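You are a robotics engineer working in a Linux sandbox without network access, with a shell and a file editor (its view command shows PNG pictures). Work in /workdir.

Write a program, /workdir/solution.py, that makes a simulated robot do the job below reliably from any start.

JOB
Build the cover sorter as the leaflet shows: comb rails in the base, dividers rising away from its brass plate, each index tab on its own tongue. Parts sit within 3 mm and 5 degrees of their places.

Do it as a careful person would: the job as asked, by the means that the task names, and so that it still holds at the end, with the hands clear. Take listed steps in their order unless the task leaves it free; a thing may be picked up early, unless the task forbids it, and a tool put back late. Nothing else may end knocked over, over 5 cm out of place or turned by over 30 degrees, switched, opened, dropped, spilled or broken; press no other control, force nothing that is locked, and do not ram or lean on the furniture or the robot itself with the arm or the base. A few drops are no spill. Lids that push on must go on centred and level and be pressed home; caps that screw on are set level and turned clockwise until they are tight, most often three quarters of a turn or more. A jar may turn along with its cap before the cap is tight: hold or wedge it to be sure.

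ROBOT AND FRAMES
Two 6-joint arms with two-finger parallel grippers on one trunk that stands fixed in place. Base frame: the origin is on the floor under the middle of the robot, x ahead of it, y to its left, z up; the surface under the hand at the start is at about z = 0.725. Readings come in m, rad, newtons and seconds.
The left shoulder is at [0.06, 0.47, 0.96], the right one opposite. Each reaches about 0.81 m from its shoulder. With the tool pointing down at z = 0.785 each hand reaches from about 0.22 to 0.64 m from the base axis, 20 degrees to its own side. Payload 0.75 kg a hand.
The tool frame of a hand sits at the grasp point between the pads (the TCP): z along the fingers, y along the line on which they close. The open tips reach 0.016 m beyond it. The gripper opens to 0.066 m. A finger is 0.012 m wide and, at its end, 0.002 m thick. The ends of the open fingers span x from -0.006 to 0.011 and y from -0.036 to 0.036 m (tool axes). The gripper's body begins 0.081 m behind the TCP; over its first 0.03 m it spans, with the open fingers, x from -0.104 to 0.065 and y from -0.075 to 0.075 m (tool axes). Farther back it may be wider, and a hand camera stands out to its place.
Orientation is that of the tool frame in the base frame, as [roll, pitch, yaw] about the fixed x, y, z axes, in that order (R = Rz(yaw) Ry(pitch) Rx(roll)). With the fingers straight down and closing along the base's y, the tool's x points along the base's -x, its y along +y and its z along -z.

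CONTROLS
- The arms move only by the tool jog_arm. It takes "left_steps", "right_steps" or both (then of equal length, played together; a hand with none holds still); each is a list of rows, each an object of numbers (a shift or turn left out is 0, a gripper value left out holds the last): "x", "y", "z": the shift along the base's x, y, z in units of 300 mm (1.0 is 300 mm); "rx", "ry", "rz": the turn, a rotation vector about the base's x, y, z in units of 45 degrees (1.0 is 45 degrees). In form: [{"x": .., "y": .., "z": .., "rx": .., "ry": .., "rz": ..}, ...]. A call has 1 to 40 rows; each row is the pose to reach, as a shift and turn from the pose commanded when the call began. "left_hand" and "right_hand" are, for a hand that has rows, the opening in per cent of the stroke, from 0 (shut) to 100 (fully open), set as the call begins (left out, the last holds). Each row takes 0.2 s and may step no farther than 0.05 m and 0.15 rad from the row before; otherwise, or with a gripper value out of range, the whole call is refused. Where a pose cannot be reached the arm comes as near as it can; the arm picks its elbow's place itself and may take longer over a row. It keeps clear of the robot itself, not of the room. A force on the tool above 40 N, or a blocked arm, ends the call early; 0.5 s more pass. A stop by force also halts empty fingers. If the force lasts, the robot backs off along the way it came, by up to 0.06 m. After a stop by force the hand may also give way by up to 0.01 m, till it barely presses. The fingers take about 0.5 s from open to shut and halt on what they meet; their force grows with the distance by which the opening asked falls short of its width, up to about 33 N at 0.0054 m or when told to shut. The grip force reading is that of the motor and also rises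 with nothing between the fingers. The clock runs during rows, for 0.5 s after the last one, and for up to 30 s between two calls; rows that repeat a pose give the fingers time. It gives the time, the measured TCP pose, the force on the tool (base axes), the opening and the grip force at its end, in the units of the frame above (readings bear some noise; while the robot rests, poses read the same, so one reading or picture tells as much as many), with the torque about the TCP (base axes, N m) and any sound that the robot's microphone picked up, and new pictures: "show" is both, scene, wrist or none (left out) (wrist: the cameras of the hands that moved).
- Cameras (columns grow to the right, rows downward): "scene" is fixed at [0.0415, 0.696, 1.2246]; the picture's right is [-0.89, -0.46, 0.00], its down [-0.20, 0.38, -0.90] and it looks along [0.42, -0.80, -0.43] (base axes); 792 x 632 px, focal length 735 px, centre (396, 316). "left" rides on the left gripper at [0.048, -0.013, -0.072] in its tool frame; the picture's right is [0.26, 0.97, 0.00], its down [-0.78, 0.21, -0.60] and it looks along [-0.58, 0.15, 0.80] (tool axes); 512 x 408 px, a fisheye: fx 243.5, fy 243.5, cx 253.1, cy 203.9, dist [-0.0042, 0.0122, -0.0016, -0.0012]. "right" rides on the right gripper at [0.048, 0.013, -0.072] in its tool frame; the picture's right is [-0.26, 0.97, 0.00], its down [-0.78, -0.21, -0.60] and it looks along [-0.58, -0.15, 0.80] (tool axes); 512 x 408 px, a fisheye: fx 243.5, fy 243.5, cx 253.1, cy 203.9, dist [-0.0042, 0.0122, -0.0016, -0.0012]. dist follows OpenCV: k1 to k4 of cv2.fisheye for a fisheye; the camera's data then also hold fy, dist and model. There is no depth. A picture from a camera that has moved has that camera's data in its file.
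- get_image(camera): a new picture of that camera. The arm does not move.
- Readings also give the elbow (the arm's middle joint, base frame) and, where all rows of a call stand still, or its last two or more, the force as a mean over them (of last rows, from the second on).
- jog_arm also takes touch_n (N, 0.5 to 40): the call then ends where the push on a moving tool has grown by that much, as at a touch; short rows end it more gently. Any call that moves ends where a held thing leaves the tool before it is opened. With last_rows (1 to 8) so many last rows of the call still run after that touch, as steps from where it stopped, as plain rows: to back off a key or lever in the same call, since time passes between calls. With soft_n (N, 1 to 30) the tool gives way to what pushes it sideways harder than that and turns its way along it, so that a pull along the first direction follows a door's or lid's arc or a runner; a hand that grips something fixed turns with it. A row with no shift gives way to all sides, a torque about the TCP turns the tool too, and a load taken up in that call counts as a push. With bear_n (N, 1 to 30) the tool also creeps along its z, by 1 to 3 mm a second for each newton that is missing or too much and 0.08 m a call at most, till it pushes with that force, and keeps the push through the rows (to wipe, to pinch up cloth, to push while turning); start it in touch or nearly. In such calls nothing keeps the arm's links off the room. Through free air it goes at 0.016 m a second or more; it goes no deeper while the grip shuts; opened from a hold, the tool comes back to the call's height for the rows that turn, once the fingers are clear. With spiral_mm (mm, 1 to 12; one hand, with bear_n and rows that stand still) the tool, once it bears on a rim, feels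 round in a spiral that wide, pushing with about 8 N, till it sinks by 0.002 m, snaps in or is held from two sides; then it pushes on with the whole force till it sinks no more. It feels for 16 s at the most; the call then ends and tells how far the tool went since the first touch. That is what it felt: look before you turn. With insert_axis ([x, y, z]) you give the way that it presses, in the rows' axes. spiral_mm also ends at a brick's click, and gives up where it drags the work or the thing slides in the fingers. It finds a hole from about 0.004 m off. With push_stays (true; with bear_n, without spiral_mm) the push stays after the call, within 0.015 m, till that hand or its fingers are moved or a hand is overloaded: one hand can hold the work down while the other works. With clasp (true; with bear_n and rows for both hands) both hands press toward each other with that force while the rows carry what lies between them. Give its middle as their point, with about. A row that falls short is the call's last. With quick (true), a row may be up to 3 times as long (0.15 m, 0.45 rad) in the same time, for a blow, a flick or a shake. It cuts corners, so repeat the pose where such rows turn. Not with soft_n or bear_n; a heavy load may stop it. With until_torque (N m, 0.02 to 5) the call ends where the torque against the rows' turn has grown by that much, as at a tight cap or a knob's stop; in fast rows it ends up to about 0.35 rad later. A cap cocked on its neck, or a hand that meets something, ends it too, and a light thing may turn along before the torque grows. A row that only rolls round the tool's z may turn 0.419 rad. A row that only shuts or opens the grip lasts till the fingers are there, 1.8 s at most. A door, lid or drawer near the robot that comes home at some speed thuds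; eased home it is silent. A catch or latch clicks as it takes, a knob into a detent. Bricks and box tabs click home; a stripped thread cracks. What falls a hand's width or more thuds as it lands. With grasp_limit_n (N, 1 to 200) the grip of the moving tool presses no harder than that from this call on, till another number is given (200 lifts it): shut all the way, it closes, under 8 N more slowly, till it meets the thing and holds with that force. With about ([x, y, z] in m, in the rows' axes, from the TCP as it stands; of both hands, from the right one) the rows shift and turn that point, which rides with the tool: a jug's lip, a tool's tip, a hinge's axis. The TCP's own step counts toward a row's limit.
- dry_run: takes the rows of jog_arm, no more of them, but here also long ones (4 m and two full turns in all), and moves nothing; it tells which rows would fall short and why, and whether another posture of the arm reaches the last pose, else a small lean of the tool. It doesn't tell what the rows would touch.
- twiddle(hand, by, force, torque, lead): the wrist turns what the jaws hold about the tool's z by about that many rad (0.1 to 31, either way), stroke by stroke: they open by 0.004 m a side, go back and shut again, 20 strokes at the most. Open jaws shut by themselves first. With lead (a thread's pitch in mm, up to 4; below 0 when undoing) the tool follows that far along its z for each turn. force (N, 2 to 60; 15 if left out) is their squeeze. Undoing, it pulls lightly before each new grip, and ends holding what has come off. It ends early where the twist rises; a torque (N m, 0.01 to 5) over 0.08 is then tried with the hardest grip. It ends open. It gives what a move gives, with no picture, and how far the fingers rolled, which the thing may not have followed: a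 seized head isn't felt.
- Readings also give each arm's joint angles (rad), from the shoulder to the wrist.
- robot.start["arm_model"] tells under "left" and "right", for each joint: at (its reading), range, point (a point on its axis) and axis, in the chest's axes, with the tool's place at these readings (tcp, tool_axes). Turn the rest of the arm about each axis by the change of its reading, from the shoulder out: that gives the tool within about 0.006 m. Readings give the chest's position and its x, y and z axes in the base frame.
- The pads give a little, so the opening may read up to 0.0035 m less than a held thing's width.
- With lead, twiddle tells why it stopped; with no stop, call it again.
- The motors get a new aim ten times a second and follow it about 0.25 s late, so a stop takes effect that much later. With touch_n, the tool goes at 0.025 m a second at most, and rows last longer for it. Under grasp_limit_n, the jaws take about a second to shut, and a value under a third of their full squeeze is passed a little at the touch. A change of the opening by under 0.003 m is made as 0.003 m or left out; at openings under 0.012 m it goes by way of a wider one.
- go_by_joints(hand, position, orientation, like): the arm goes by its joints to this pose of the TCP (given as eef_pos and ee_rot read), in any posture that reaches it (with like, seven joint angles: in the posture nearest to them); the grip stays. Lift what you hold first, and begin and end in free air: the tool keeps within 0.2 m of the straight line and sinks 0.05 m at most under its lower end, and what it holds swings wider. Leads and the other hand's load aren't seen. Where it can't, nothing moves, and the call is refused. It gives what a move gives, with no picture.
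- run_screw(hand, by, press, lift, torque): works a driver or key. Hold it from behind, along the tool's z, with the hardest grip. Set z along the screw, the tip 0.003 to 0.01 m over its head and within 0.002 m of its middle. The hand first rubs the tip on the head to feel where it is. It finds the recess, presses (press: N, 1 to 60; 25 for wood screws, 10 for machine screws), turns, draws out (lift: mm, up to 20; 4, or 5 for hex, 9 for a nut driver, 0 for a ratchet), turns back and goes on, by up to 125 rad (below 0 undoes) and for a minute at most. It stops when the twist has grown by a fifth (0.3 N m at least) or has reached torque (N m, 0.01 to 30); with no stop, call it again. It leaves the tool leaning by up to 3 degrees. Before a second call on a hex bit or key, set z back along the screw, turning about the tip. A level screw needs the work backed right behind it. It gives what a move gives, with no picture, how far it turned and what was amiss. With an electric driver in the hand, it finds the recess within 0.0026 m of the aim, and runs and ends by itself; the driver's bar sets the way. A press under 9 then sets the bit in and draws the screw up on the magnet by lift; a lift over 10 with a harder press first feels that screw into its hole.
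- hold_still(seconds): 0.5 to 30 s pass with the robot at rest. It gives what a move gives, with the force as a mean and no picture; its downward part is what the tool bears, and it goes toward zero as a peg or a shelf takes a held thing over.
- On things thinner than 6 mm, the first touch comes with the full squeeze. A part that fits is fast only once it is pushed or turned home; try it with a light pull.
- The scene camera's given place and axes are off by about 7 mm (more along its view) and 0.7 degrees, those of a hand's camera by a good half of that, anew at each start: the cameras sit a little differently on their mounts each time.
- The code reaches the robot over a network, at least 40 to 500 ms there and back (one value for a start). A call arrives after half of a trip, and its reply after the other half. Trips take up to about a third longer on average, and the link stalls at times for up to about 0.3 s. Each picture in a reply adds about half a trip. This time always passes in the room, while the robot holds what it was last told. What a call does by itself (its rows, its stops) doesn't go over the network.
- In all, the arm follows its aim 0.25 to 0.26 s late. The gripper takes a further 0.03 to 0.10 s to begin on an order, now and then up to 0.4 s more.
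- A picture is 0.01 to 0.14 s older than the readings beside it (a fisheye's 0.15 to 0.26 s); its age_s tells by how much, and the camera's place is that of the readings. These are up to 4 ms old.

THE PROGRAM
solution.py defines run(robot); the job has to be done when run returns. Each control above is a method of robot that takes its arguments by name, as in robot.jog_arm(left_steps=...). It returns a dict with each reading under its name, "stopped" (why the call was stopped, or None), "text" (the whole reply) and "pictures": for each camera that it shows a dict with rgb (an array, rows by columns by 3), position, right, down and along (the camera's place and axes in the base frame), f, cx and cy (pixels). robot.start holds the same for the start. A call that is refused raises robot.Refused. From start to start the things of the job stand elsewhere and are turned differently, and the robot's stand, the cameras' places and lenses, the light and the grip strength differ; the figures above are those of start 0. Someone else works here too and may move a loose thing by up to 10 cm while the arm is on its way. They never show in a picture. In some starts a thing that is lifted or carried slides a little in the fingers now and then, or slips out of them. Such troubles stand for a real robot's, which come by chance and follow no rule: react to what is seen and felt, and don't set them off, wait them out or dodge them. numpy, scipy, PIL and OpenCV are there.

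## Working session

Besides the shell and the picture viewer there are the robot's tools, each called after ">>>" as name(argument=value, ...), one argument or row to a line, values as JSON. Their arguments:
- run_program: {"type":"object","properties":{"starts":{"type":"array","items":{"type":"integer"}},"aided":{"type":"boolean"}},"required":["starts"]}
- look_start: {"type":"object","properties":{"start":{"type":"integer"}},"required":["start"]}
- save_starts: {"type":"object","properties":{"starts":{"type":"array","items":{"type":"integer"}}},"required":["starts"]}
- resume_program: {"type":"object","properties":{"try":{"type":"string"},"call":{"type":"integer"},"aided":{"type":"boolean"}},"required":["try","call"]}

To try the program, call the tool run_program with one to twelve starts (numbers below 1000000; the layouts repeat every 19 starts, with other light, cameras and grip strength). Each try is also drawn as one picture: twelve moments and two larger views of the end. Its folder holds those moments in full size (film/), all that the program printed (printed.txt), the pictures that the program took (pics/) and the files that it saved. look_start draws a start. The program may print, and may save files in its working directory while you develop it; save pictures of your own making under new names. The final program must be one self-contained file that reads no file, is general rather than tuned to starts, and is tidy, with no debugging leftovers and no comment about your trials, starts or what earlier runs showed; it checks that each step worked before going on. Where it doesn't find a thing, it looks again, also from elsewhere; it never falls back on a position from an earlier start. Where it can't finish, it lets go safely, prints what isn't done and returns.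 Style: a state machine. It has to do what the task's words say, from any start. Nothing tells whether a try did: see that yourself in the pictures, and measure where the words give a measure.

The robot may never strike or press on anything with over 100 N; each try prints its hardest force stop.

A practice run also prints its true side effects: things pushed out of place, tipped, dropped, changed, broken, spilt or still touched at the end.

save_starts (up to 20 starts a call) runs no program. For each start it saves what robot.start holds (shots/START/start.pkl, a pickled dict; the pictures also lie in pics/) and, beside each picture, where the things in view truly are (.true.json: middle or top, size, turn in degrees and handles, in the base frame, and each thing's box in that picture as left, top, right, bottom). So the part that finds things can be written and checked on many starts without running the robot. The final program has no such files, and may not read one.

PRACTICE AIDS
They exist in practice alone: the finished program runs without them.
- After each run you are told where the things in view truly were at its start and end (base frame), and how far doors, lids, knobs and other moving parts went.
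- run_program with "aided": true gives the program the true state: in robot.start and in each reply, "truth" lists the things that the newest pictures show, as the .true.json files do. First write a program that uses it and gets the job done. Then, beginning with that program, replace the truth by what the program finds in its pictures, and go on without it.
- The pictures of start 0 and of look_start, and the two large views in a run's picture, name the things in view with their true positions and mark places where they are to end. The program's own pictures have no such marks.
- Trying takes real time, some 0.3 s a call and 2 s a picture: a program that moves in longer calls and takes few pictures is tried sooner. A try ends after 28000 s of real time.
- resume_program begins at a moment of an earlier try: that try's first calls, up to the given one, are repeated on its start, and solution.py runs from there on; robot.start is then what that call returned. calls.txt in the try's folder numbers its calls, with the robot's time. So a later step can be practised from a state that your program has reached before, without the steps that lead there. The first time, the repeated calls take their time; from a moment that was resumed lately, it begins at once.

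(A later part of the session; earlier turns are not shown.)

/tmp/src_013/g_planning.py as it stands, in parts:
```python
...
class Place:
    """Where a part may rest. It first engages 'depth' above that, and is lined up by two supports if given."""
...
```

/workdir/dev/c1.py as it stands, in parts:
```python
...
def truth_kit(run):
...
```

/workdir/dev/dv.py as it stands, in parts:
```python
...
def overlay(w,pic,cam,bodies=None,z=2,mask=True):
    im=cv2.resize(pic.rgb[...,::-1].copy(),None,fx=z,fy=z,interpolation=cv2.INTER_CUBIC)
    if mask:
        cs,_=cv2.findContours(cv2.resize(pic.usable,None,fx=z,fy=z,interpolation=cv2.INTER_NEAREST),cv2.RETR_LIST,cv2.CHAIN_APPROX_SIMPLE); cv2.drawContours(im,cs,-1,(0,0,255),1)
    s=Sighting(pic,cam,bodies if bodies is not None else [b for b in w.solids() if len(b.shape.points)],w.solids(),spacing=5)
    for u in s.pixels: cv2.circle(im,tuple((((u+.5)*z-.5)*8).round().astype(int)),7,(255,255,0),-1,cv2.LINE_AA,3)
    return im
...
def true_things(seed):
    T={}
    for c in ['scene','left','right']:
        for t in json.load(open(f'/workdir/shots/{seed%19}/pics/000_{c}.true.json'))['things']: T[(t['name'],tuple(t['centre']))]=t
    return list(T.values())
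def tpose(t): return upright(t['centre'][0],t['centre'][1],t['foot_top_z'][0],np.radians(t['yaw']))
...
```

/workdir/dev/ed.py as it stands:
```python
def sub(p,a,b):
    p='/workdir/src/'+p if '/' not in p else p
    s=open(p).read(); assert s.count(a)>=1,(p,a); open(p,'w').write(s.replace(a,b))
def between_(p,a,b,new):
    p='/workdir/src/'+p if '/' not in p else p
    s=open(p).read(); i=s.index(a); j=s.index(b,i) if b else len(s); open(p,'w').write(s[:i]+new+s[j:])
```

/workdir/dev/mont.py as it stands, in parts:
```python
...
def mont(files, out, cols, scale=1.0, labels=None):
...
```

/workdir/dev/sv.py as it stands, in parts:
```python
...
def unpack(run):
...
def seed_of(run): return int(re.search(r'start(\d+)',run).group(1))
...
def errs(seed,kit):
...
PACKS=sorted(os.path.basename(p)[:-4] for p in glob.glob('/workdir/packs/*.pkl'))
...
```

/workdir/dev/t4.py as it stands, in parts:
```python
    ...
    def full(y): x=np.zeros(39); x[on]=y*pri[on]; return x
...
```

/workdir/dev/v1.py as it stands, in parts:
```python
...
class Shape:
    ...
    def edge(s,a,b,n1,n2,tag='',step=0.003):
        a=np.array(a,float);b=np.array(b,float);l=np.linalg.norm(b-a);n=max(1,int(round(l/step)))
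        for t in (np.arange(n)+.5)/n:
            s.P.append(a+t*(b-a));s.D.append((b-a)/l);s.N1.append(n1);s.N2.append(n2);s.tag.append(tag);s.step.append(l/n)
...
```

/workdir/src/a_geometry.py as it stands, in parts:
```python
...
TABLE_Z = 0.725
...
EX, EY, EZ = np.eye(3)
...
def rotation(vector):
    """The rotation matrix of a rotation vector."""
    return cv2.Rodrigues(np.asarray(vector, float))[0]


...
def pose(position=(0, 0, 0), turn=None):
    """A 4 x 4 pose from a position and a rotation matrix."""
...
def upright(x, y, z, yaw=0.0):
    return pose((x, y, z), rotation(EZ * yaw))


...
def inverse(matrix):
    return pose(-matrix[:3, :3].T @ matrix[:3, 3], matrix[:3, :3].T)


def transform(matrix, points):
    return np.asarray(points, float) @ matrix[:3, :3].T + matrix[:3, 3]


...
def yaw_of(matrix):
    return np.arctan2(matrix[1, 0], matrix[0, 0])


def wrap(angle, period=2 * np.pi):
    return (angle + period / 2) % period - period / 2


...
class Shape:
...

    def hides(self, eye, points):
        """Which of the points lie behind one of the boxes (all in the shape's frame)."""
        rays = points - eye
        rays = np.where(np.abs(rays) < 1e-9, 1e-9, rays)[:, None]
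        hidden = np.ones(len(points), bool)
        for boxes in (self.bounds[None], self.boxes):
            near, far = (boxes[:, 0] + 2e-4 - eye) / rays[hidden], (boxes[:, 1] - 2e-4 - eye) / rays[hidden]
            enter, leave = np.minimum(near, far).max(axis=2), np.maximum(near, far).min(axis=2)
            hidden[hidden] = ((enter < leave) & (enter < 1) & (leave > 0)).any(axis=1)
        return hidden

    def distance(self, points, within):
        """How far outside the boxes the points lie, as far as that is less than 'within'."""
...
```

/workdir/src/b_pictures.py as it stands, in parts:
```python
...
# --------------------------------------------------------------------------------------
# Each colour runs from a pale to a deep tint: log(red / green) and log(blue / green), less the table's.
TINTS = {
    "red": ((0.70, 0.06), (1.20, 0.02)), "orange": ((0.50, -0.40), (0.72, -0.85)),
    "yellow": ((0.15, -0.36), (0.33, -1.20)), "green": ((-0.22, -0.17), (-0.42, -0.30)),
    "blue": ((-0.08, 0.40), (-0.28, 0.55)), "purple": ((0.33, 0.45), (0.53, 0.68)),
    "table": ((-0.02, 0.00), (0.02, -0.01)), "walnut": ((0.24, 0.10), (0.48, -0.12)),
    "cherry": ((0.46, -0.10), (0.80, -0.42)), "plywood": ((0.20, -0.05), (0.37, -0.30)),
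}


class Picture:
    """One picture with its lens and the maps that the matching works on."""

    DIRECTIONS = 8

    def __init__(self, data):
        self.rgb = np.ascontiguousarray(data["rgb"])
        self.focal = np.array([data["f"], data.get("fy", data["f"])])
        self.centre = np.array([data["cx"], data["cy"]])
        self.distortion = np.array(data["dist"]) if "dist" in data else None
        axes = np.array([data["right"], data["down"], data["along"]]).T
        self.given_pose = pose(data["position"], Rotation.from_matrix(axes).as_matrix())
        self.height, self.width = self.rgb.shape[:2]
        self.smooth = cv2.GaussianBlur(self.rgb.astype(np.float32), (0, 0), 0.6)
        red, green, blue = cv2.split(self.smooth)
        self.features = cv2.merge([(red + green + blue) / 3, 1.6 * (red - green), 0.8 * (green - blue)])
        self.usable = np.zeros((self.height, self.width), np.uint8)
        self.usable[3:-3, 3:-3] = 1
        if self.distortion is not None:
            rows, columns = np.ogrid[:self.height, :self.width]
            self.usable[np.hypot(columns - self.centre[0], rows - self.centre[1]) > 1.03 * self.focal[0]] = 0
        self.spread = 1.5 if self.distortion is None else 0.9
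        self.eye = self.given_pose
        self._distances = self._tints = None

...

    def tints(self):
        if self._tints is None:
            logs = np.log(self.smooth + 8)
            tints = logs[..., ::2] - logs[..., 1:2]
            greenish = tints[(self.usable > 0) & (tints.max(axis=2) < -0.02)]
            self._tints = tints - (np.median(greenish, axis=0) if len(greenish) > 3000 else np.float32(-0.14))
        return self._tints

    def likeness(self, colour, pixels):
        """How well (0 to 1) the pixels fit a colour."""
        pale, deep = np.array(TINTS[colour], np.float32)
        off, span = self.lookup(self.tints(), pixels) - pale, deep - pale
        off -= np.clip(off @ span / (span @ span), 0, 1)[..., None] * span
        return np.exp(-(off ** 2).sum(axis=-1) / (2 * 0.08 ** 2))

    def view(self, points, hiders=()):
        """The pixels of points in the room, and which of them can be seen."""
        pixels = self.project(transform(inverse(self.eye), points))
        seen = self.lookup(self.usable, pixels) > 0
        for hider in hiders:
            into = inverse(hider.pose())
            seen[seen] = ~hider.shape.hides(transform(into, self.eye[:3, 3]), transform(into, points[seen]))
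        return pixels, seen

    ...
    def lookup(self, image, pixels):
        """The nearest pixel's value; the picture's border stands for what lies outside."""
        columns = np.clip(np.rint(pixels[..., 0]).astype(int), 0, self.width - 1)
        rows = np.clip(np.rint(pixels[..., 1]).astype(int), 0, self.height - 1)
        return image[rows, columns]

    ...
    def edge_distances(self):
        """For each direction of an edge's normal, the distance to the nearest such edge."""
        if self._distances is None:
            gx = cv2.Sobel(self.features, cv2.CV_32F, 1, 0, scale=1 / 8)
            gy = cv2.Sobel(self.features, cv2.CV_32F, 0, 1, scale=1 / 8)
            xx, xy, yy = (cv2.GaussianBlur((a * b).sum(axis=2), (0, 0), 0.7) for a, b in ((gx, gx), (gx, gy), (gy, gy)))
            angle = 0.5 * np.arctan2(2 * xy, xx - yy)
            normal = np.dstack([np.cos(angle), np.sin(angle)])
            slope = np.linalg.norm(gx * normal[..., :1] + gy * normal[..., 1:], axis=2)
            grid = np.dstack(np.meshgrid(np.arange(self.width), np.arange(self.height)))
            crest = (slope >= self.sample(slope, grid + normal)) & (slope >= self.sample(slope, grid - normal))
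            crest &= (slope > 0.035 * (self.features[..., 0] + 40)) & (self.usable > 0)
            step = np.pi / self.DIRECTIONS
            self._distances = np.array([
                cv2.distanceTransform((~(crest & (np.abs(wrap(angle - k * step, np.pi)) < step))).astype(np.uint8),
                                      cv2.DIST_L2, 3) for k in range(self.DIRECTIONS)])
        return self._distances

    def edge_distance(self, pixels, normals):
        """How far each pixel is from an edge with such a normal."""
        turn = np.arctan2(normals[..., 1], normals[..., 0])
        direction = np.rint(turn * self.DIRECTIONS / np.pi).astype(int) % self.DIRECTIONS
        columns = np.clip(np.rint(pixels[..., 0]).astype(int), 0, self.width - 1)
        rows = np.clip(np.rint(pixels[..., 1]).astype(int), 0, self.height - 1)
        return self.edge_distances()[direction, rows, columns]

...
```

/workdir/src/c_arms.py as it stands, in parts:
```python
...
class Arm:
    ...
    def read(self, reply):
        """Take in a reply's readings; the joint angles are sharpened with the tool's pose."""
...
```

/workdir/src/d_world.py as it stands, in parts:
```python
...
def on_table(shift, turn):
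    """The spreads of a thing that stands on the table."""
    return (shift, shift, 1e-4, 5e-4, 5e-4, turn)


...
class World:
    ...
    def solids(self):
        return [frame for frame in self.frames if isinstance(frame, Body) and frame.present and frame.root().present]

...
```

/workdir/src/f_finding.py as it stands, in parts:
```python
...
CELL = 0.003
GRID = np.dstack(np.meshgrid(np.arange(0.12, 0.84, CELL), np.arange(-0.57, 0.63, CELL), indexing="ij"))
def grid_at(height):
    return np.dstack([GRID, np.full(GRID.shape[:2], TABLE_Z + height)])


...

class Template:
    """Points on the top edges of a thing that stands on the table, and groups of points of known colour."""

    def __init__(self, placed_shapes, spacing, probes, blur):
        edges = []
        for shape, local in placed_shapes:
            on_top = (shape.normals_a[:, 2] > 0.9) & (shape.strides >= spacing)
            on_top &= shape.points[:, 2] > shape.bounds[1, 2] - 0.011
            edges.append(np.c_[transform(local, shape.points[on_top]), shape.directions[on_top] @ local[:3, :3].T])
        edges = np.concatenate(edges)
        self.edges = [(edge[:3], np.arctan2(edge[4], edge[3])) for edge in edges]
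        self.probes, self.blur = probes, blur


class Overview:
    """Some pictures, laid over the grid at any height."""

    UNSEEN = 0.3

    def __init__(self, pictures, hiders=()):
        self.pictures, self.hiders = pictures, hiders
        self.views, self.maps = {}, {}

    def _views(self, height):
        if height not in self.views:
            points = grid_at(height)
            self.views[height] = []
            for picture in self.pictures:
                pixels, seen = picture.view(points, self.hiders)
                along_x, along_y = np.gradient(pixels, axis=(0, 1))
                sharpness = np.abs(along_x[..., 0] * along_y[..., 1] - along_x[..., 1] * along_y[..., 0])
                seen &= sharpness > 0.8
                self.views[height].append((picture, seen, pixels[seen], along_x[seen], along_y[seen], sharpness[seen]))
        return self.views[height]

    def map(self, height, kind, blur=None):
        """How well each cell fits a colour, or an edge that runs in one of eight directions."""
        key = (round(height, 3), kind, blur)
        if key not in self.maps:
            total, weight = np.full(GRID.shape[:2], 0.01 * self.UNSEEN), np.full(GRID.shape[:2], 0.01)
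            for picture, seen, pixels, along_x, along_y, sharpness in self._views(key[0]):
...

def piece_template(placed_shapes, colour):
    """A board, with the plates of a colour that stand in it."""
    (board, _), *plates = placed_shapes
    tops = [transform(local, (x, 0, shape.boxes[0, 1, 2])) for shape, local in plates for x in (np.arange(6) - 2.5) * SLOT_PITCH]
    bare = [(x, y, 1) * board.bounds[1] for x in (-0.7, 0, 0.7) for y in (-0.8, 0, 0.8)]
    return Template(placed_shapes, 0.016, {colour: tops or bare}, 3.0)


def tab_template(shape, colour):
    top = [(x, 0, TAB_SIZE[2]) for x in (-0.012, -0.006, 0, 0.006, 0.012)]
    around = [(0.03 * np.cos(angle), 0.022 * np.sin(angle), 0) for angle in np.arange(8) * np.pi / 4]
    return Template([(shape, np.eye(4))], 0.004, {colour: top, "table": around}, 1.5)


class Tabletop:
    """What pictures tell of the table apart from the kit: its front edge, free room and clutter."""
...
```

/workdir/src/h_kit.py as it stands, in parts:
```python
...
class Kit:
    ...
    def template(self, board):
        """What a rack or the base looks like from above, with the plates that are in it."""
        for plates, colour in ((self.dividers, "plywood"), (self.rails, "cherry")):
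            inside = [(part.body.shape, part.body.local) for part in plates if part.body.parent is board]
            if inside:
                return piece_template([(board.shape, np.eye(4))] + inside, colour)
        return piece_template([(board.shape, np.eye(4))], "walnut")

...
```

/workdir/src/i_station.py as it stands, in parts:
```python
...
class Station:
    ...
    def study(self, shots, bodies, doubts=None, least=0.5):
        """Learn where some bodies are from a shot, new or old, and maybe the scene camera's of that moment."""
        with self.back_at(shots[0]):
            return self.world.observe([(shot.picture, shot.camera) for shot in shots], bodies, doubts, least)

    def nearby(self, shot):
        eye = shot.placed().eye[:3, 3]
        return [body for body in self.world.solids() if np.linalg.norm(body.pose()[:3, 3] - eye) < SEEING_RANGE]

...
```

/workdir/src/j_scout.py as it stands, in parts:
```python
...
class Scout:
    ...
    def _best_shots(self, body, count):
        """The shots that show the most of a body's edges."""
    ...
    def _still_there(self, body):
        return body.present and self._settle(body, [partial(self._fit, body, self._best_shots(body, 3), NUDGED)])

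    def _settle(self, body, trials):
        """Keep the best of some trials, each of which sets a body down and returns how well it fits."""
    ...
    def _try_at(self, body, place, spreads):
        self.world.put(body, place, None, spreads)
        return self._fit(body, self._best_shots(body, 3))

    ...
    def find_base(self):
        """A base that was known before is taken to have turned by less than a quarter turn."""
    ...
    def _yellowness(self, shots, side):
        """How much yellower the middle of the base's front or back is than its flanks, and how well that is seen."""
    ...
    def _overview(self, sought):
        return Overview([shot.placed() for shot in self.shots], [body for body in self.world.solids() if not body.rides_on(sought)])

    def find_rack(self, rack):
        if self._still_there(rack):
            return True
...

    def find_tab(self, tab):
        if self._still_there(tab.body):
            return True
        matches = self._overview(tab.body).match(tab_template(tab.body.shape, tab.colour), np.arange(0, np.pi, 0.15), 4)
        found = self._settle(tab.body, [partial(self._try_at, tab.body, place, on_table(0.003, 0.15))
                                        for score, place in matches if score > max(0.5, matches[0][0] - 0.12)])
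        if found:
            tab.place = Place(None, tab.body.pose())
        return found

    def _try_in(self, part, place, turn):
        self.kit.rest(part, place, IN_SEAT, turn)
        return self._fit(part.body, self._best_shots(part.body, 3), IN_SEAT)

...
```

View /tmp/a.png

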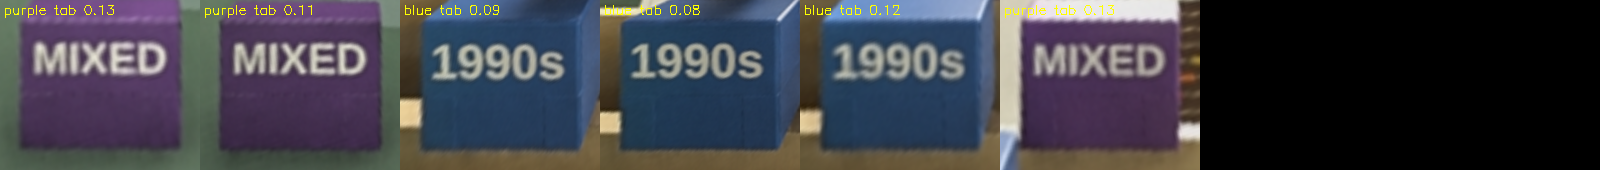

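```bash
cd /workdir && export OMP_NUM_THREADS=1 && cp -r src /tmp/src_014 && python - <<'E'
exec(open('dev/ed.py').read())
between_('b_pictures.py','# Each colour runs','\n\nclass Picture','''# Each colour runs from a pale to a deep tint: log(red / green) and log(blue / green), less the table's.
# Where a picture glares, it runs from white instead.
TINTS = {
    "red": ((0.70, 0.05), (1.25, 0.00)), "orange": ((0.52, -0.38), (0.72, -0.85)),
    "yellow": ((0.18, -0.38), (0.33, -1.20)), "green": ((-0.22, -0.17), (-0.48, -0.33)),
    "blue": ((-0.10, 0.40), (-0.32, 0.58)), "purple": ((0.28, 0.38), (0.53, 0.68)),
    "table": ((-0.02, 0.00), (0.03, 0.01)), "walnut": ((0.24, 0.12), (0.52, -0.14)),
    "cherry": ((0.45, -0.06), (0.68, -0.32)), "plywood": ((0.16, 0.04), (0.38, -0.28)),
}
GLARE = 240
''')
between_('b_pictures.py','    def tints(self):','    def view(self','''    def tints(self):
        if self._tints is None:
            logs = np.log(self.smooth + 8)
            tints = logs[..., ::2] - logs[..., 1:2]
            greenish = tints[(self.usable > 0) & (tints.max(axis=2) < -0.02) & (self.smooth[..., 1] < GLARE)]
            self._white = -np.median(greenish, axis=0) if len(greenish) > 3000 else np.full(2, 0.14, np.float32)
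            self._tints = tints + self._white
        return self._tints

    def likeness(self, colour, pixels):
        """How well (0 to 1) the pixels fit a colour."""
        tints, (pale, deep) = self.lookup(self.tints(), pixels), np.array(TINTS[colour], np.float32)
        pale = np.where(self.lookup(self.smooth, pixels).max(axis=-1, keepdims=True) > GLARE, self._white, pale)
        off, span = tints - pale, deep - pale
        off -= np.clip((off * span).sum(axis=-1) / (span * span).sum(axis=-1), 0, 1)[..., None] * span
        return np.exp(-(off ** 2).sum(axis=-1) / (2 * 0.08 ** 2))

''')
sub('b_pictures.py','self._distances = self._tints = None','self._distances = self._tints = self._white = None')
sub('b_pictures.py','''                                      cv2.DIST_L2, 3) for k in range(self.DIRECTIONS)])''','''                                      cv2.DIST_L2, 3) for k in range(self.DIRECTIONS)], np.float16)''')
sub('b_pictures.py','return self.edge_distances()[direction, rows, columns]','return self.edge_distances()[direction, rows, columns].astype(np.float32)')
between_('f_finding.py','class Template:','def piece_template','''class Template:
    """Points on the top edges of a thing that stands on the table, and groups of points of known colour."""

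    def __init__(self, placed_shapes, spacing, probes, blur):
        edges = []
        for shape, local in placed_shapes:
            on_top = (shape.normals_a[:, 2] > 0.9) & (shape.strides >= spacing)
            on_top &= shape.points[:, 2] > shape.bounds[1, 2] - 0.011
            edges.append(np.c_[transform(local, shape.points[on_top]), shape.directions[on_top] @ local[:3, :3].T])
        edges = np.concatenate(edges)
        self.edges = [(edge[:3], np.arctan2(edge[4], edge[3])) for edge in edges]
        self.probes, self.blur = probes, blur
        self.room = 0.8 * placed_shapes[0][0].bounds[1, :2].min()


class Overview:
    """Some pictures, laid over the grid at any height; where known things stand, nothing else is sought."""

    UNSEEN = 0.3

    def __init__(self, pictures, known=()):
        self.pictures, self.known = pictures, known
        self.room = np.min([np.ones(GRID.shape[:2])] + [
            body.shape.distance(transform(inverse(body.pose()), grid_at(0.015)), 0.1) for body in known], axis=0)
        self.maps = {}

    def _blend(self, height, fits):
        """The mean over the pictures, the sharper ones counting more, of some measures of the cells' pixels."""
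        points, total, weight = grid_at(height), 0.01 * self.UNSEEN, np.full(GRID.shape[:2], 0.01)
        for picture in self.pictures:
            pixels, seen = picture.view(points, self.known)
            along_x, along_y = np.gradient(pixels, axis=(0, 1))
            sharpness = np.abs(along_x[..., 0] * along_y[..., 1] - along_x[..., 1] * along_y[..., 0])
            seen &= sharpness > 0.8
            values = fits(picture, pixels[seen], along_x[seen], along_y[seen])
            layers = np.zeros((len(values), *seen.shape), np.float32)
            layers[:, seen] = values * sharpness[seen]
            total, weight = total + layers, weight + seen * sharpness
        return (total / weight).astype(np.float32)

    def colour_map(self, height, colour):
        key = (round(height, 3), colour)
        if key not in self.maps:
            self.maps[key] = self._blend(key[0], lambda picture, pixels, *_: [picture.likeness(colour, pixels)])[0]
        return self.maps[key]

    def edge_map(self, height, angle, blur):
        """How well each cell fits an edge that runs at about this angle."""
        def fits(picture, pixels, along_x, along_y):
            tangents = [np.cos(turn) * along_x + np.sin(turn) * along_y for turn in np.arange(8) * np.pi / 8]
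            return [np.exp(-0.5 * (picture.edge_distance(pixels, tangent[:, ::-1] * (-1, 1)) / blur) ** 2) for tangent in tangents]

        key = (round(height, 3), blur)
        if key not in self.maps:
            self.maps[key] = self._blend(key[0], fits)
        return self.maps[key][int(np.rint(angle * 8 / np.pi)) % 8]

    def match(self, template, yaws, count):
        """The best few places of a template, each with its score from 0 to 1."""
        rows, columns = GRID.shape[:2]
        scores = np.zeros((len(yaws), rows, columns), np.float32)
        for score, yaw in zip(scores, yaws):
            turn = rotation(EZ * yaw)
            edges = [(point, self.edge_map(point[2], angle + yaw, template.blur)) for point, angle in template.edges]
            colours = [[(point, self.colour_map(point[2], colour)) for point in points] for colour, points in template.probes.items()]
            score += self.room > template.room
            for group in [edges] + colours:
                total = np.zeros_like(score)
                for point, values in group:
                    i, j = np.rint((turn @ point)[:2] / CELL).astype(int)
                    total[max(0, -i):rows - max(0, i), max(0, -j):columns - max(0, j)] += \\
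                        values[max(0, i):rows - max(0, -i), max(0, j):columns - max(0, -j)]
                score *= total / len(group)
        found = []
        for _ in range(count):
            k, i, j = np.unravel_index(scores.argmax(), scores.shape)
            found.append((scores[k, i, j] ** (1 / (1 + len(template.probes))), upright(*GRID[i, j], TABLE_Z, yaws[k])))
            scores[np.abs(wrap(yaws - yaws[k])) < 0.5, max(0, i - 4):i + 5, max(0, j - 4):j + 5] = 0
        return found


''')
between_('j_scout.py','    def find_tab(self, tab):','    def _try_in(','''    def _colour_of(self, body):
        """The colour that a block's faces show."""
        points, normals = body.shape.face_points()
        votes = Counter()
        for shot in self._best_shots(body, 3):
            picture, placed = shot.placed(), transform(body.pose(), points)
            pixels, seen = picture.view(placed, self.world.solids())
            to_eye = transform(inverse(body.pose()), picture.eye[:3, 3]) - points
            weights = seen * np.maximum(0, (to_eye * normals).sum(axis=1)) / np.linalg.norm(to_eye, axis=1) ** 3
            votes.update({colour: weights @ picture.likeness(colour, pixels) for colour in TINTS})
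        return max(votes, key=votes.get)

    def _try_tab_at(self, tab, place):
        return self._try_at(tab.body, place, on_table(0.003, 0.15)) * (self._colour_of(tab.body) == tab.colour)

    def find_tab(self, tab):
        if self._still_there(tab.body):
            return True
        matches = self._overview(tab.body).match(tab_template(tab.body.shape, tab.colour), np.arange(0, np.pi, 0.15), 6)
        found = self._settle(tab.body, [partial(self._try_tab_at, tab, place) for score, place in matches if score > matches[0][0] - 0.2])
        if found:
            tab.place = Place(None, tab.body.pose())
        return found

''')
sub('a_geometry.py','''    def hides(self, eye, points):''','''    def face_points(self):
        """Points spread over the faces of the bounding box, and the faces' normals."""
        grid = np.array([point for point in product((-1, -0.55, 0, 0.55, 1), repeat=3) if np.sum(np.abs(point) == 1) == 1])
        return self.bounds.mean(axis=0) + grid * np.ptp(self.bounds, axis=0) / 2, np.trunc(grid)

    def hides(self, eye, points):''')
E
cat > dev/t22.py <<'E'
exec(open('/workdir/dev/sv.py').read())
import resource
runs=[r for r in PACKS if any(a in r for a in sys.argv[3:])] if len(sys.argv)>3 else PACKS
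for run in runs[int(sys.argv[1])::int(sys.argv[2])]:
    st,kit,sc=unpack(run); t0=time.time(); seed=seed_of(run); F={}; cur=[]
    os_=sc._settle
    def settle(body,trials):
        vals=[]
        def wrap_(t):
            def g(): v=t(); vals.append(v); return v
            return g
        r=os_(body,[wrap_(t) for t in trials]); F[body.name]=vals; return r
    sc._settle=settle
    sc.find_base()
    true=tpose([t for t in true_things(seed) if 'base' in t['name']][0]); side=-1 if abs(wrap(yaw_of(true)-yaw_of(kit.base.pose())))<1 else 1
    y=np.round([sc._yellowness(sc.shots,side),sc._yellowness(sc.shots,-side)],2).tolist()
    sc.find_rack(kit.rail_rack); sc.find_rack(kit.divider_rack)
    for t in kit.tabs: sc.find_tab(t)
    for shot in sc.shots: st.study([shot],st.nearby(shot))
    E=errs(seed,kit); bad={k:(v and np.round(v,0).tolist()) for k,v in E.items() if v is None or v[0]>7 or v[1]>(8 if k in TINTS else 3)}
    print(run[:3],seed,'%.0fs'%(time.time()-t0),' '.join('%s%d@%d'%(k[:2],100*max(v,default=0),np.argmax(np.array(v+[0])>max(v+[0])-.04)) for k,v in F.items()),'brass',y,bad or '',flush=True)
print(resource.getrusage(0).ru_maxrss//1024)
E
time (python dev/t22.py 0 2 > /tmp/o0 2>&1 & python dev/t22.py 1 2 > /tmp/o1 2>&1; wait); cat /tmp/o0 /tmp/o1
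```

```text
Still running in the background as job /tmp/bash_jobs.1000/8291cd28aff2 (pid 12230).
```

```bash
cat /tmp/o0 /tmp/o1 | cut -c1-220
```

```text
008 1 39s ba98@0 ra87@0 di87@0 re84@0 or86@0 ye84@0 gr85@0 bl90@0 pu76@0 brass [[0.04, 1.45], [0.0, 1.57]] 
008 11 43s ba96@0 ra89@0 di94@0 re82@0 or79@0 ye81@0 gr75@0 bl66@0 pu85@0 brass [[0.23, 2.31], [0.01, 1.32]] 
008 14 42s ba95@0 ra84@0 di86@0 re82@0 or83@0 ye84@0 gr86@0 bl88@0 pu85@0 brass [[0.14, 1.47], [-0.01, 0.99]] 
008 17 43s ba95@0 ra85@0 di88@0 re77@0 or80@1 ye86@0 gr71@0 bl80@0 pu80@0 brass [[0.15, 1.28], [0.0, 2.74]] 
008 3 39s ba97@0 ra82@0 di95@0 re85@0 or87@0 ye84@0 gr72@0 bl83@0 pu72@0 brass [[0.0, 0.0], [0.02, 2.54]] {'base': [7.0, 1.0], 'rail': [8.0, 1.0], 'orange': [10.0, 4.0], 'yellow': [9.0, 1.0], 'green': [9.0, 1.0], 'blue':
008 7 40s ba93@0 ra84@0 di94@0 re71@0 or84@0 ye88@0 gr80@0 bl78@0 pu80@0 brass [[0.15, 2.35], [0.0, 0.0]] {'divider': [7.0, 1.0]}
013 1 38s ba98@0 ra89@0 di90@0 re74@0 or83@0 ye80@0 gr89@0 bl88@0 pu75@0 brass [[0.01, 1.25], [0.0, 2.0]] 
013 11 36s ba94@0 ra84@0 di92@0 re72@0 or75@0 ye82@0 gr84@0 bl69@0 pu71@0 brass [[0.23, 2.82], [-0.01, 1.37]] 
013 4 40s ba93@0 ra83@0 di88@0 re76@0 or78@1 ye78@1 gr85@0 bl88@0 pu75@0 brass [[0.17, 1.79], [0.0, 0.0]] 
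014 19 34s ba96@0 ra85@0 di93@0 re85@0 or74@3 ye85@0 gr83@0 bl80@0 pu80@0 brass [[0.12, 1.33], [0.0, 0.0]] 
014 22 35s ba89@0 ra75@0 di95@0 re75@0 or78@0 ye74@0 gr79@0 bl79@0 pu79@0 brass [[0.0, 0.0], [0.01, 2.13]] {'rail': [7.0, 1.0], 'orange': [10.0, 2.0], 'yellow': [8.0, 2.0], 'green': [9.0, 0.0], 'blue': [8.0, 1.0]}
014 28 37s ba94@0 ra84@0 di91@0 re74@0 or82@0 ye86@0 gr77@0 bl79@0 pu87@0 brass [[0.14, 2.49], [0.0, 0.0]] 
014 31 38s ba94@0 ra91@0 di95@0 re79@0 or83@1 ye71@4 gr77@0 bl87@0 pu88@0 brass [[0.16, 1.15], [0.0, 0.0]] 
019 26 36s ba93@0 ra90@0 di93@0 re75@0 or84@1 ye84@0 gr86@0 bl73@0 pu81@0 brass [[0.1, 1.5], [0.0, 0.0]] {'divider': [7.0, 1.0]}
019 37 37s ba89@0 ra80@0 di89@0 re82@2 or0@0 ye68@5 gr68@5 bl74@2 pu86@0 brass [[0.17, 1.8], [0.0, 0.0]] {'rail': [9.0, 0.0], 'red': [11.0, 1.0], 'orange': None, 'yellow': [11.0, 1.0], 'green': [11.0, 2.0], 'blue': [12.0
019 54 38s ba93@0 ra92@4 di94@0 re74@0 or79@0 ye86@0 gr84@0 bl83@0 pu79@0 brass [[0.17, 1.76], [0.0, 0.66]] {'blue': [8.0, 0.0]}
019 71 39s ba92@0 ra92@0 di94@0 re76@0 or85@0 ye87@0 gr82@0 bl86@0 pu76@0 brass [[0.06, 1.24], [0.0, 0.0]] 
019 75 35s ba90@0 ra91@0 di91@0 re82@0 or88@1 ye83@0 gr80@0 bl85@0 pu84@1 brass [[0.16, 1.86], [0.0, 0.0]] {'rail': [8.0, 0.0], 'red': [10.0, 0.0], 'orange': [10.0, 1.0], 'yellow': [10.0, 1.0], 'green': [9.0, 1.0], 'blue
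019 93 36s ba94@1 ra82@0 di90@0 re76@0 or85@0 ye78@0 gr78@0 bl85@0 pu81@0 brass [[0.1, 0.89], [-0.0, 3.02]] 
419
008 10 38s ba92@0 ra86@0 di94@0 re83@0 or77@0 ye90@0 gr76@0 bl82@0 pu82@0 brass [[0.16, 1.05], [-0.04, 2.33]] 
008 13 45s ba93@0 ra85@0 di90@0 re78@0 or84@0 ye74@0 gr81@0 bl85@0 pu79@0 brass [[0.17, 2.53], [0.0, 0.0]] 
008 16 41s ba97@2 ra87@0 di95@0 re82@0 or83@0 ye84@0 gr77@0 bl82@0 pu86@0 brass [[0.24, 2.32], [0.0, 1.11]] {'rail': [8.0, 1.0], 'divider': [10.0, 1.0], 'red': [9.0, 1.0], 'orange': [10.0, 1.0], 'yellow': [9.0, 1.0], 'gr
008 18 43s ba93@0 ra88@0 di93@0 re85@0 or83@4 ye80@0 gr81@0 bl85@0 pu79@0 brass [[0.22, 1.98], [0.0, 0.0]] {'rail': [8.0, 0.0], 'red': [10.0, 0.0], 'orange': [10.0, 0.0], 'yellow': [10.0, 2.0], 'green': [10.0, 2.0], 'blu
008 5 40s ba93@0 ra90@0 di95@0 re77@0 or86@0 ye79@0 gr79@0 bl85@0 pu86@0 brass [[0.16, 2.64], [0.0, 0.0]] 
008 9 38s ba95@0 ra85@0 di95@0 re82@0 or82@0 ye82@0 gr77@0 bl79@0 pu82@0 brass [[0.22, 2.53], [0.0, 0.0]] 
013 10 39s ba94@0 ra90@0 di94@0 re83@0 or82@0 ye82@0 gr82@0 bl75@0 pu81@0 brass [[0.15, 0.66], [-0.01, 2.11]] 
013 3 35s ba92@0 ra79@0 di97@0 re76@0 or87@0 ye80@0 gr81@0 bl81@0 pu74@0 brass [[0.0, 0.0], [0.02, 2.47]] {'base': [7.0, 1.0], 'rail': [8.0, 1.0], 'orange': [11.0, 0.0], 'yellow': [9.0, 1.0], 'green': [10.0, 3.0], 'blue'
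013 9 41s ba96@0 ra89@0 di95@0 re76@0 or86@0 ye86@0 gr78@0 bl79@0 pu84@0 brass [[0.17, 2.46], [0.0, 0.0]] 
014 20 34s ba98@0 ra86@0 di94@0 re73@0 or83@0 ye80@0 gr89@2 bl88@0 pu79@0 brass [[0.05, 1.23], [0.0, 1.98]] 
014 24 38s ba95@0 ra87@0 di95@0 re74@0 or86@0 ye84@0 gr85@0 bl88@0 pu84@0 brass [[0.18, 1.71], [0.0, 0.0]] 
014 29 36s ba91@0 ra85@0 di89@0 re83@0 or82@0 ye84@0 gr82@0 bl81@0 pu81@0 brass [[0.11, 0.65], [0.04, 2.13]] 
019 21 36s ba91@0 ra79@0 di96@0 re84@0 or84@0 ye74@0 gr78@0 bl86@0 pu86@0 brass [[0.13, 1.82], [0.0, 0.0]] {'rail': [7.0, 0.0], 'orange': [8.0, 1.0], 'yellow': [7.0, 3.0], 'green': [9.0, 1.0], 'purple': [8.0, 1.0]}
019 34 35s ba91@0 ra81@0 di94@0 re79@0 or85@0 ye74@0 gr79@0 bl80@0 pu83@0 brass [[0.15, 1.57], [0.0, 0.0]] 
019 44 40s ba97@4 ra86@0 di94@0 re80@0 or81@0 ye80@0 gr80@0 bl85@0 pu83@0 brass [[0.15, 1.13], [0.0, 0.0]] 
019 59 37s ba93@0 ra83@0 di95@0 re74@0 or82@0 ye86@0 gr80@0 bl71@0 pu86@1 brass [[0.14, 1.82], [0.0, 0.0]] {'rail': [9.0, 0.0], 'red': [9.0, 1.0], 'orange': [9.0, 0.0], 'yellow': [9.0, 1.0], 'green': [11.0, 0.0], 'purple
019 72 39s ba91@0 ra87@0 di95@0 re81@0 or88@0 ye84@0 gr83@0 bl86@0 pu85@0 brass [[0.15, 1.59], [0.0, 0.0]] 
019 85 35s ba95@0 ra81@0 di90@0 re82@1 or86@1 ye65@0 gr75@0 bl78@0 pu81@0 brass [[0.14, 2.46], [0.0, 0.0]] 
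417
```

```bash
cd /workdir && export OMP_NUM_THREADS=1 && cat > dev/t23.py <<'E'
exec(open('/workdir/dev/sv.py').read())
_m=Overview.match
def m(s,t,y,c):
    r=_m(s,t,y,c); print('match',list(t.probes)[0],[(round(float(a),2),*np.round(1000*p[:2,3]).astype(int).tolist(),round(np.degrees(yaw_of(p)))) for a,p in r[:6]]); return r
Overview.match=m
_t=Scout._fit
def t(s,*a):
    r=_t(s,*a); print(round(r,2),end=' '); return r
Scout._fit=t
st,kit,sc=unpack(sys.argv[1]); sc.find_base(); print()
if 'r' in sys.argv[2]: sc.find_rack(kit.rail_rack); print()
if 't' in sys.argv[2]:
    for t in kit.tabs: sc.find_tab(t); print()
    mont([overlay(st.world,sh.placed(),type('C',(),{'pose':lambda s,sh=sh:sh.picture.eye})(),z=1,mask=False) for sh in sc.shots[:6]],'/tmp/a.png',3,1.3)
E
(python dev/t23.py 019_start44 b; python dev/t23.py 019_start54 r | tail -2) > /tmp/o0 & python dev/t23.py 019_start37 rt | tail -14; wait; cat /tmp/o0
```

```text
match cherry [(0.9, 504, 165, 0), (0.88, 507, 165, -180), (0.88, 486, 165, 0), (0.86, 486, 165, -180), (0.82, 531, 165, 0), (0.81, 531, 165, -180)]
0.81 0.81 0.8 0.75 0.6 0.71 0.52 0.59 
match red [(0.87, 675, 552, 95), (0.86, 675, 594, 95), (0.85, 531, 273, 34), (0.82, 675, 579, 86), (0.81, 672, 528, 95), (0.78, 681, 516, 0)]
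0.43 0.33 0.82 0.31 0.26 0.26 
match orange [(0.86, 675, 594, 95), (0.86, 675, 552, 95), (0.83, 675, 579, 103), (0.82, 672, 528, 95), (0.8, 777, 63, 77), (0.8, 681, 516, 9)]
0.27 0.41 0.22 0.27 0.11 0.18 
match yellow [(0.86, 675, 594, 95), (0.86, 675, 552, 95), (0.83, 675, 579, 103), (0.82, 672, 528, 95), (0.8, 681, 516, 9), (0.79, 777, 63, 77)]
0.28 0.33 0.25 0.27 0.18 0.11 
match green [(0.86, 675, 552, 95), (0.86, 675, 594, 95), (0.82, 675, 579, 103), (0.82, 672, 528, 95), (0.8, 681, 516, 9), (0.77, 663, 201, 86)]
0.28 0.21 0.27 0.27 0.18 0.66 
match blue [(0.87, 675, 552, 95), (0.86, 429, 393, 9), (0.85, 672, 591, 103), (0.82, 675, 576, 86), (0.81, 672, 525, 95), (0.81, 675, 606, 86)]
0.26 0.72 0.21 0.29 0.27 0.18 
match purple [(0.88, 345, 120, 103), (0.87, 675, 552, 95), (0.85, 675, 591, 103), (0.82, 675, 576, 103), (0.81, 675, 606, 86), (0.81, 672, 525, 95)]
0.86 0.28 0.25 0.24 0.29 0.26 
match walnut [(0.92, 408, -27, -90), (0.9, 405, -24, 88)]
match walnut [(0.74, 399, -27, 85), (0.73, 393, -27, -90)]
match walnut [(0.55, 423, -3, -7), (0.54, 420, 27, 2)]
match walnut [(0.56, 672, -9, 13), (0.53, 657, -9, 10)]
match walnut [(0.63, 375, 78, -90), (0.61, 378, 93, -90)]
match walnut [(0.96, 408, -30, -87), (0.9, 405, -27, 88)]
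match walnut [(0.83, 411, -54, -87), (0.82, 405, -36, -87)]
match walnut [(0.56, 213, -294, 2), (0.53, 216, -312, 2)]
0.9 0.9 0.9 0.9 0.98 
match cherry [(0.88, 414, 216, 26), (0.88, 414, 216, -154), (0.83, 396, 207, -157), (0.83, 393, 207, 26), (0.82, 435, 225, -154), (0.82, 435, 225, 26)]
0.86 0.87 0.63 0.65 0.93 0.69 0.6 0.58 
```

View /tmp/a.png

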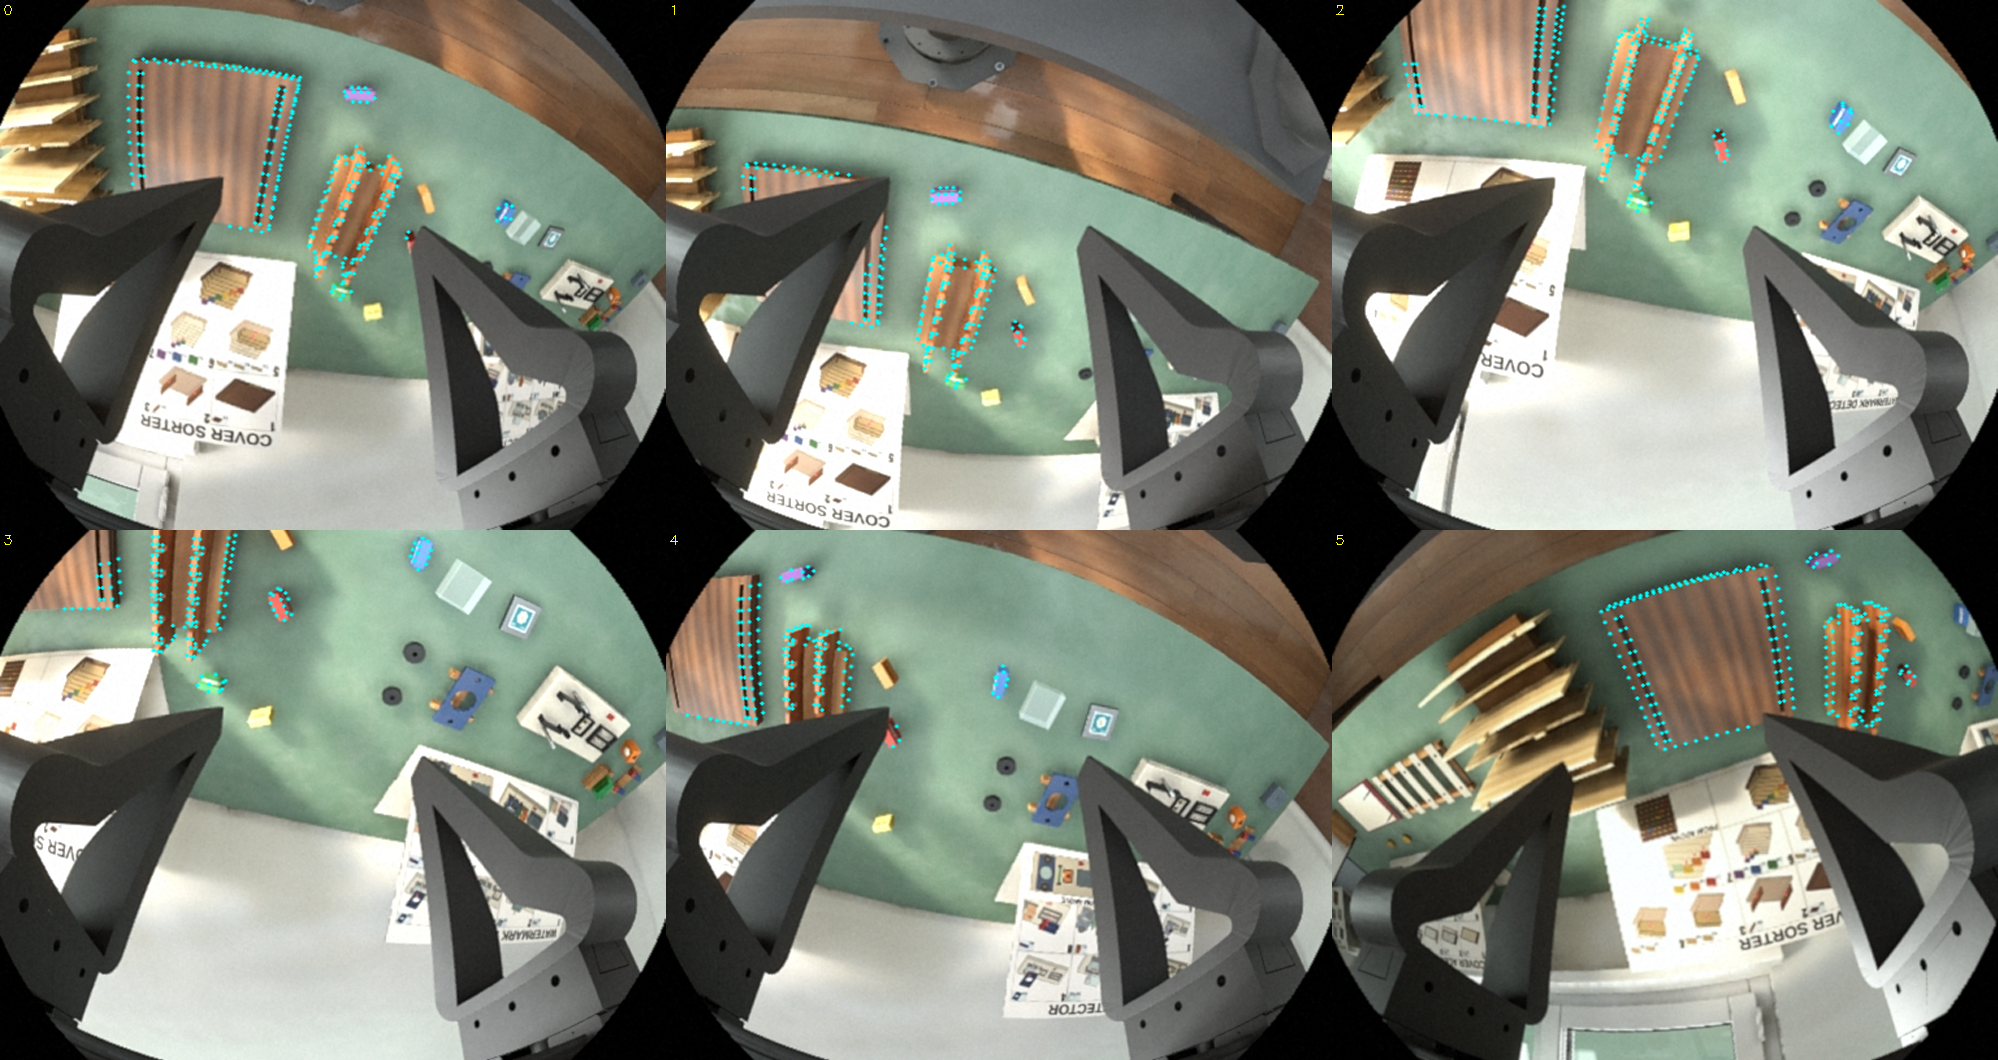

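```bash
cd /workdir && export OMP_NUM_THREADS=1 && python - <<'E'
exec(open('dev/ed.py').read())
between_('b_pictures.py','    def likeness(self','    def view(self','''    def likeness(self, colour, pixels):
        """How well (0 to 1) the pixels fit a colour; sheer white fits any colour a little."""
        tints, (pale, deep) = self.lookup(self.tints(), pixels), np.array(TINTS[colour], np.float32)
        glares = self.lookup(self.smooth, pixels).max(axis=-1) > GLARE
        pale = np.where(glares[..., None], self._white, pale)
        off, span = tints - pale, deep - pale
        depth = np.clip((off * span).sum(axis=-1) / (span * span).sum(axis=-1), 0, 1)
        fit = np.exp(-((off - depth[..., None] * span) ** 2).sum(axis=-1) / (2 * 0.08 ** 2))
        return fit * np.where(glares, np.minimum(1, 0.2 + 2.5 * depth), 1)

''')
E
cat > dev/t24.py <<'E'
sys_argv=__import__('sys').argv; __name__='x'
exec(open('/workdir/dev/c1.py').read())
ims=[];lab=[]
for run in sys_argv[2:]:
    st,kit,sc=truth_kit(run); P=[s.placed() for s in sc.shots]; tt=Tabletop(P,st.world.solids())
    pts=grid_at(0); acc=np.zeros(pts.shape); wt=np.zeros(pts.shape[:2])+1e-9
    for p in P:
        u,seen=p.view(pts); w=seen/np.linalg.norm(pts-p.eye[:3,3],axis=2)**12; acc+=w[...,None]*p.lookup(p.smooth,u); wt+=w
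    im=(acc/wt[...,None]).astype(np.uint8)[...,::-1].copy(); h=tt.heights-TABLE_Z
    for lv,c in((.01,(255,255,0)),(.06,(0,255,255)),(.12,(0,0,255))):
        cs,_=cv2.findContours((h>lv).astype(np.uint8),cv2.RETR_LIST,cv2.CHAIN_APPROX_NONE); cv2.drawContours(im,cs,-1,c,1)
    im[int((tt.edge-.12)/CELL)]=(255,0,255); ims.append(im[::-1,::-1].copy()); lab.append('%s %.3f'%(run,tt.edge))
mont(ims,sys_argv[1],3,1.5,lab)
E
python dev/t24.py /tmp/a1.png 019_start{85,54,37,26,44,21} & python dev/t24.py /tmp/a2.png 019_start{72,93,59} 014_start{29,22,20}; wait; python -c "
import cv2,numpy as np; cv2.imwrite('/tmp/a.png',np.vstack([cv2.imread('/tmp/a1.png'),cv2.imread('/tmp/a2.png')]))"
```

```text
(no output)
```

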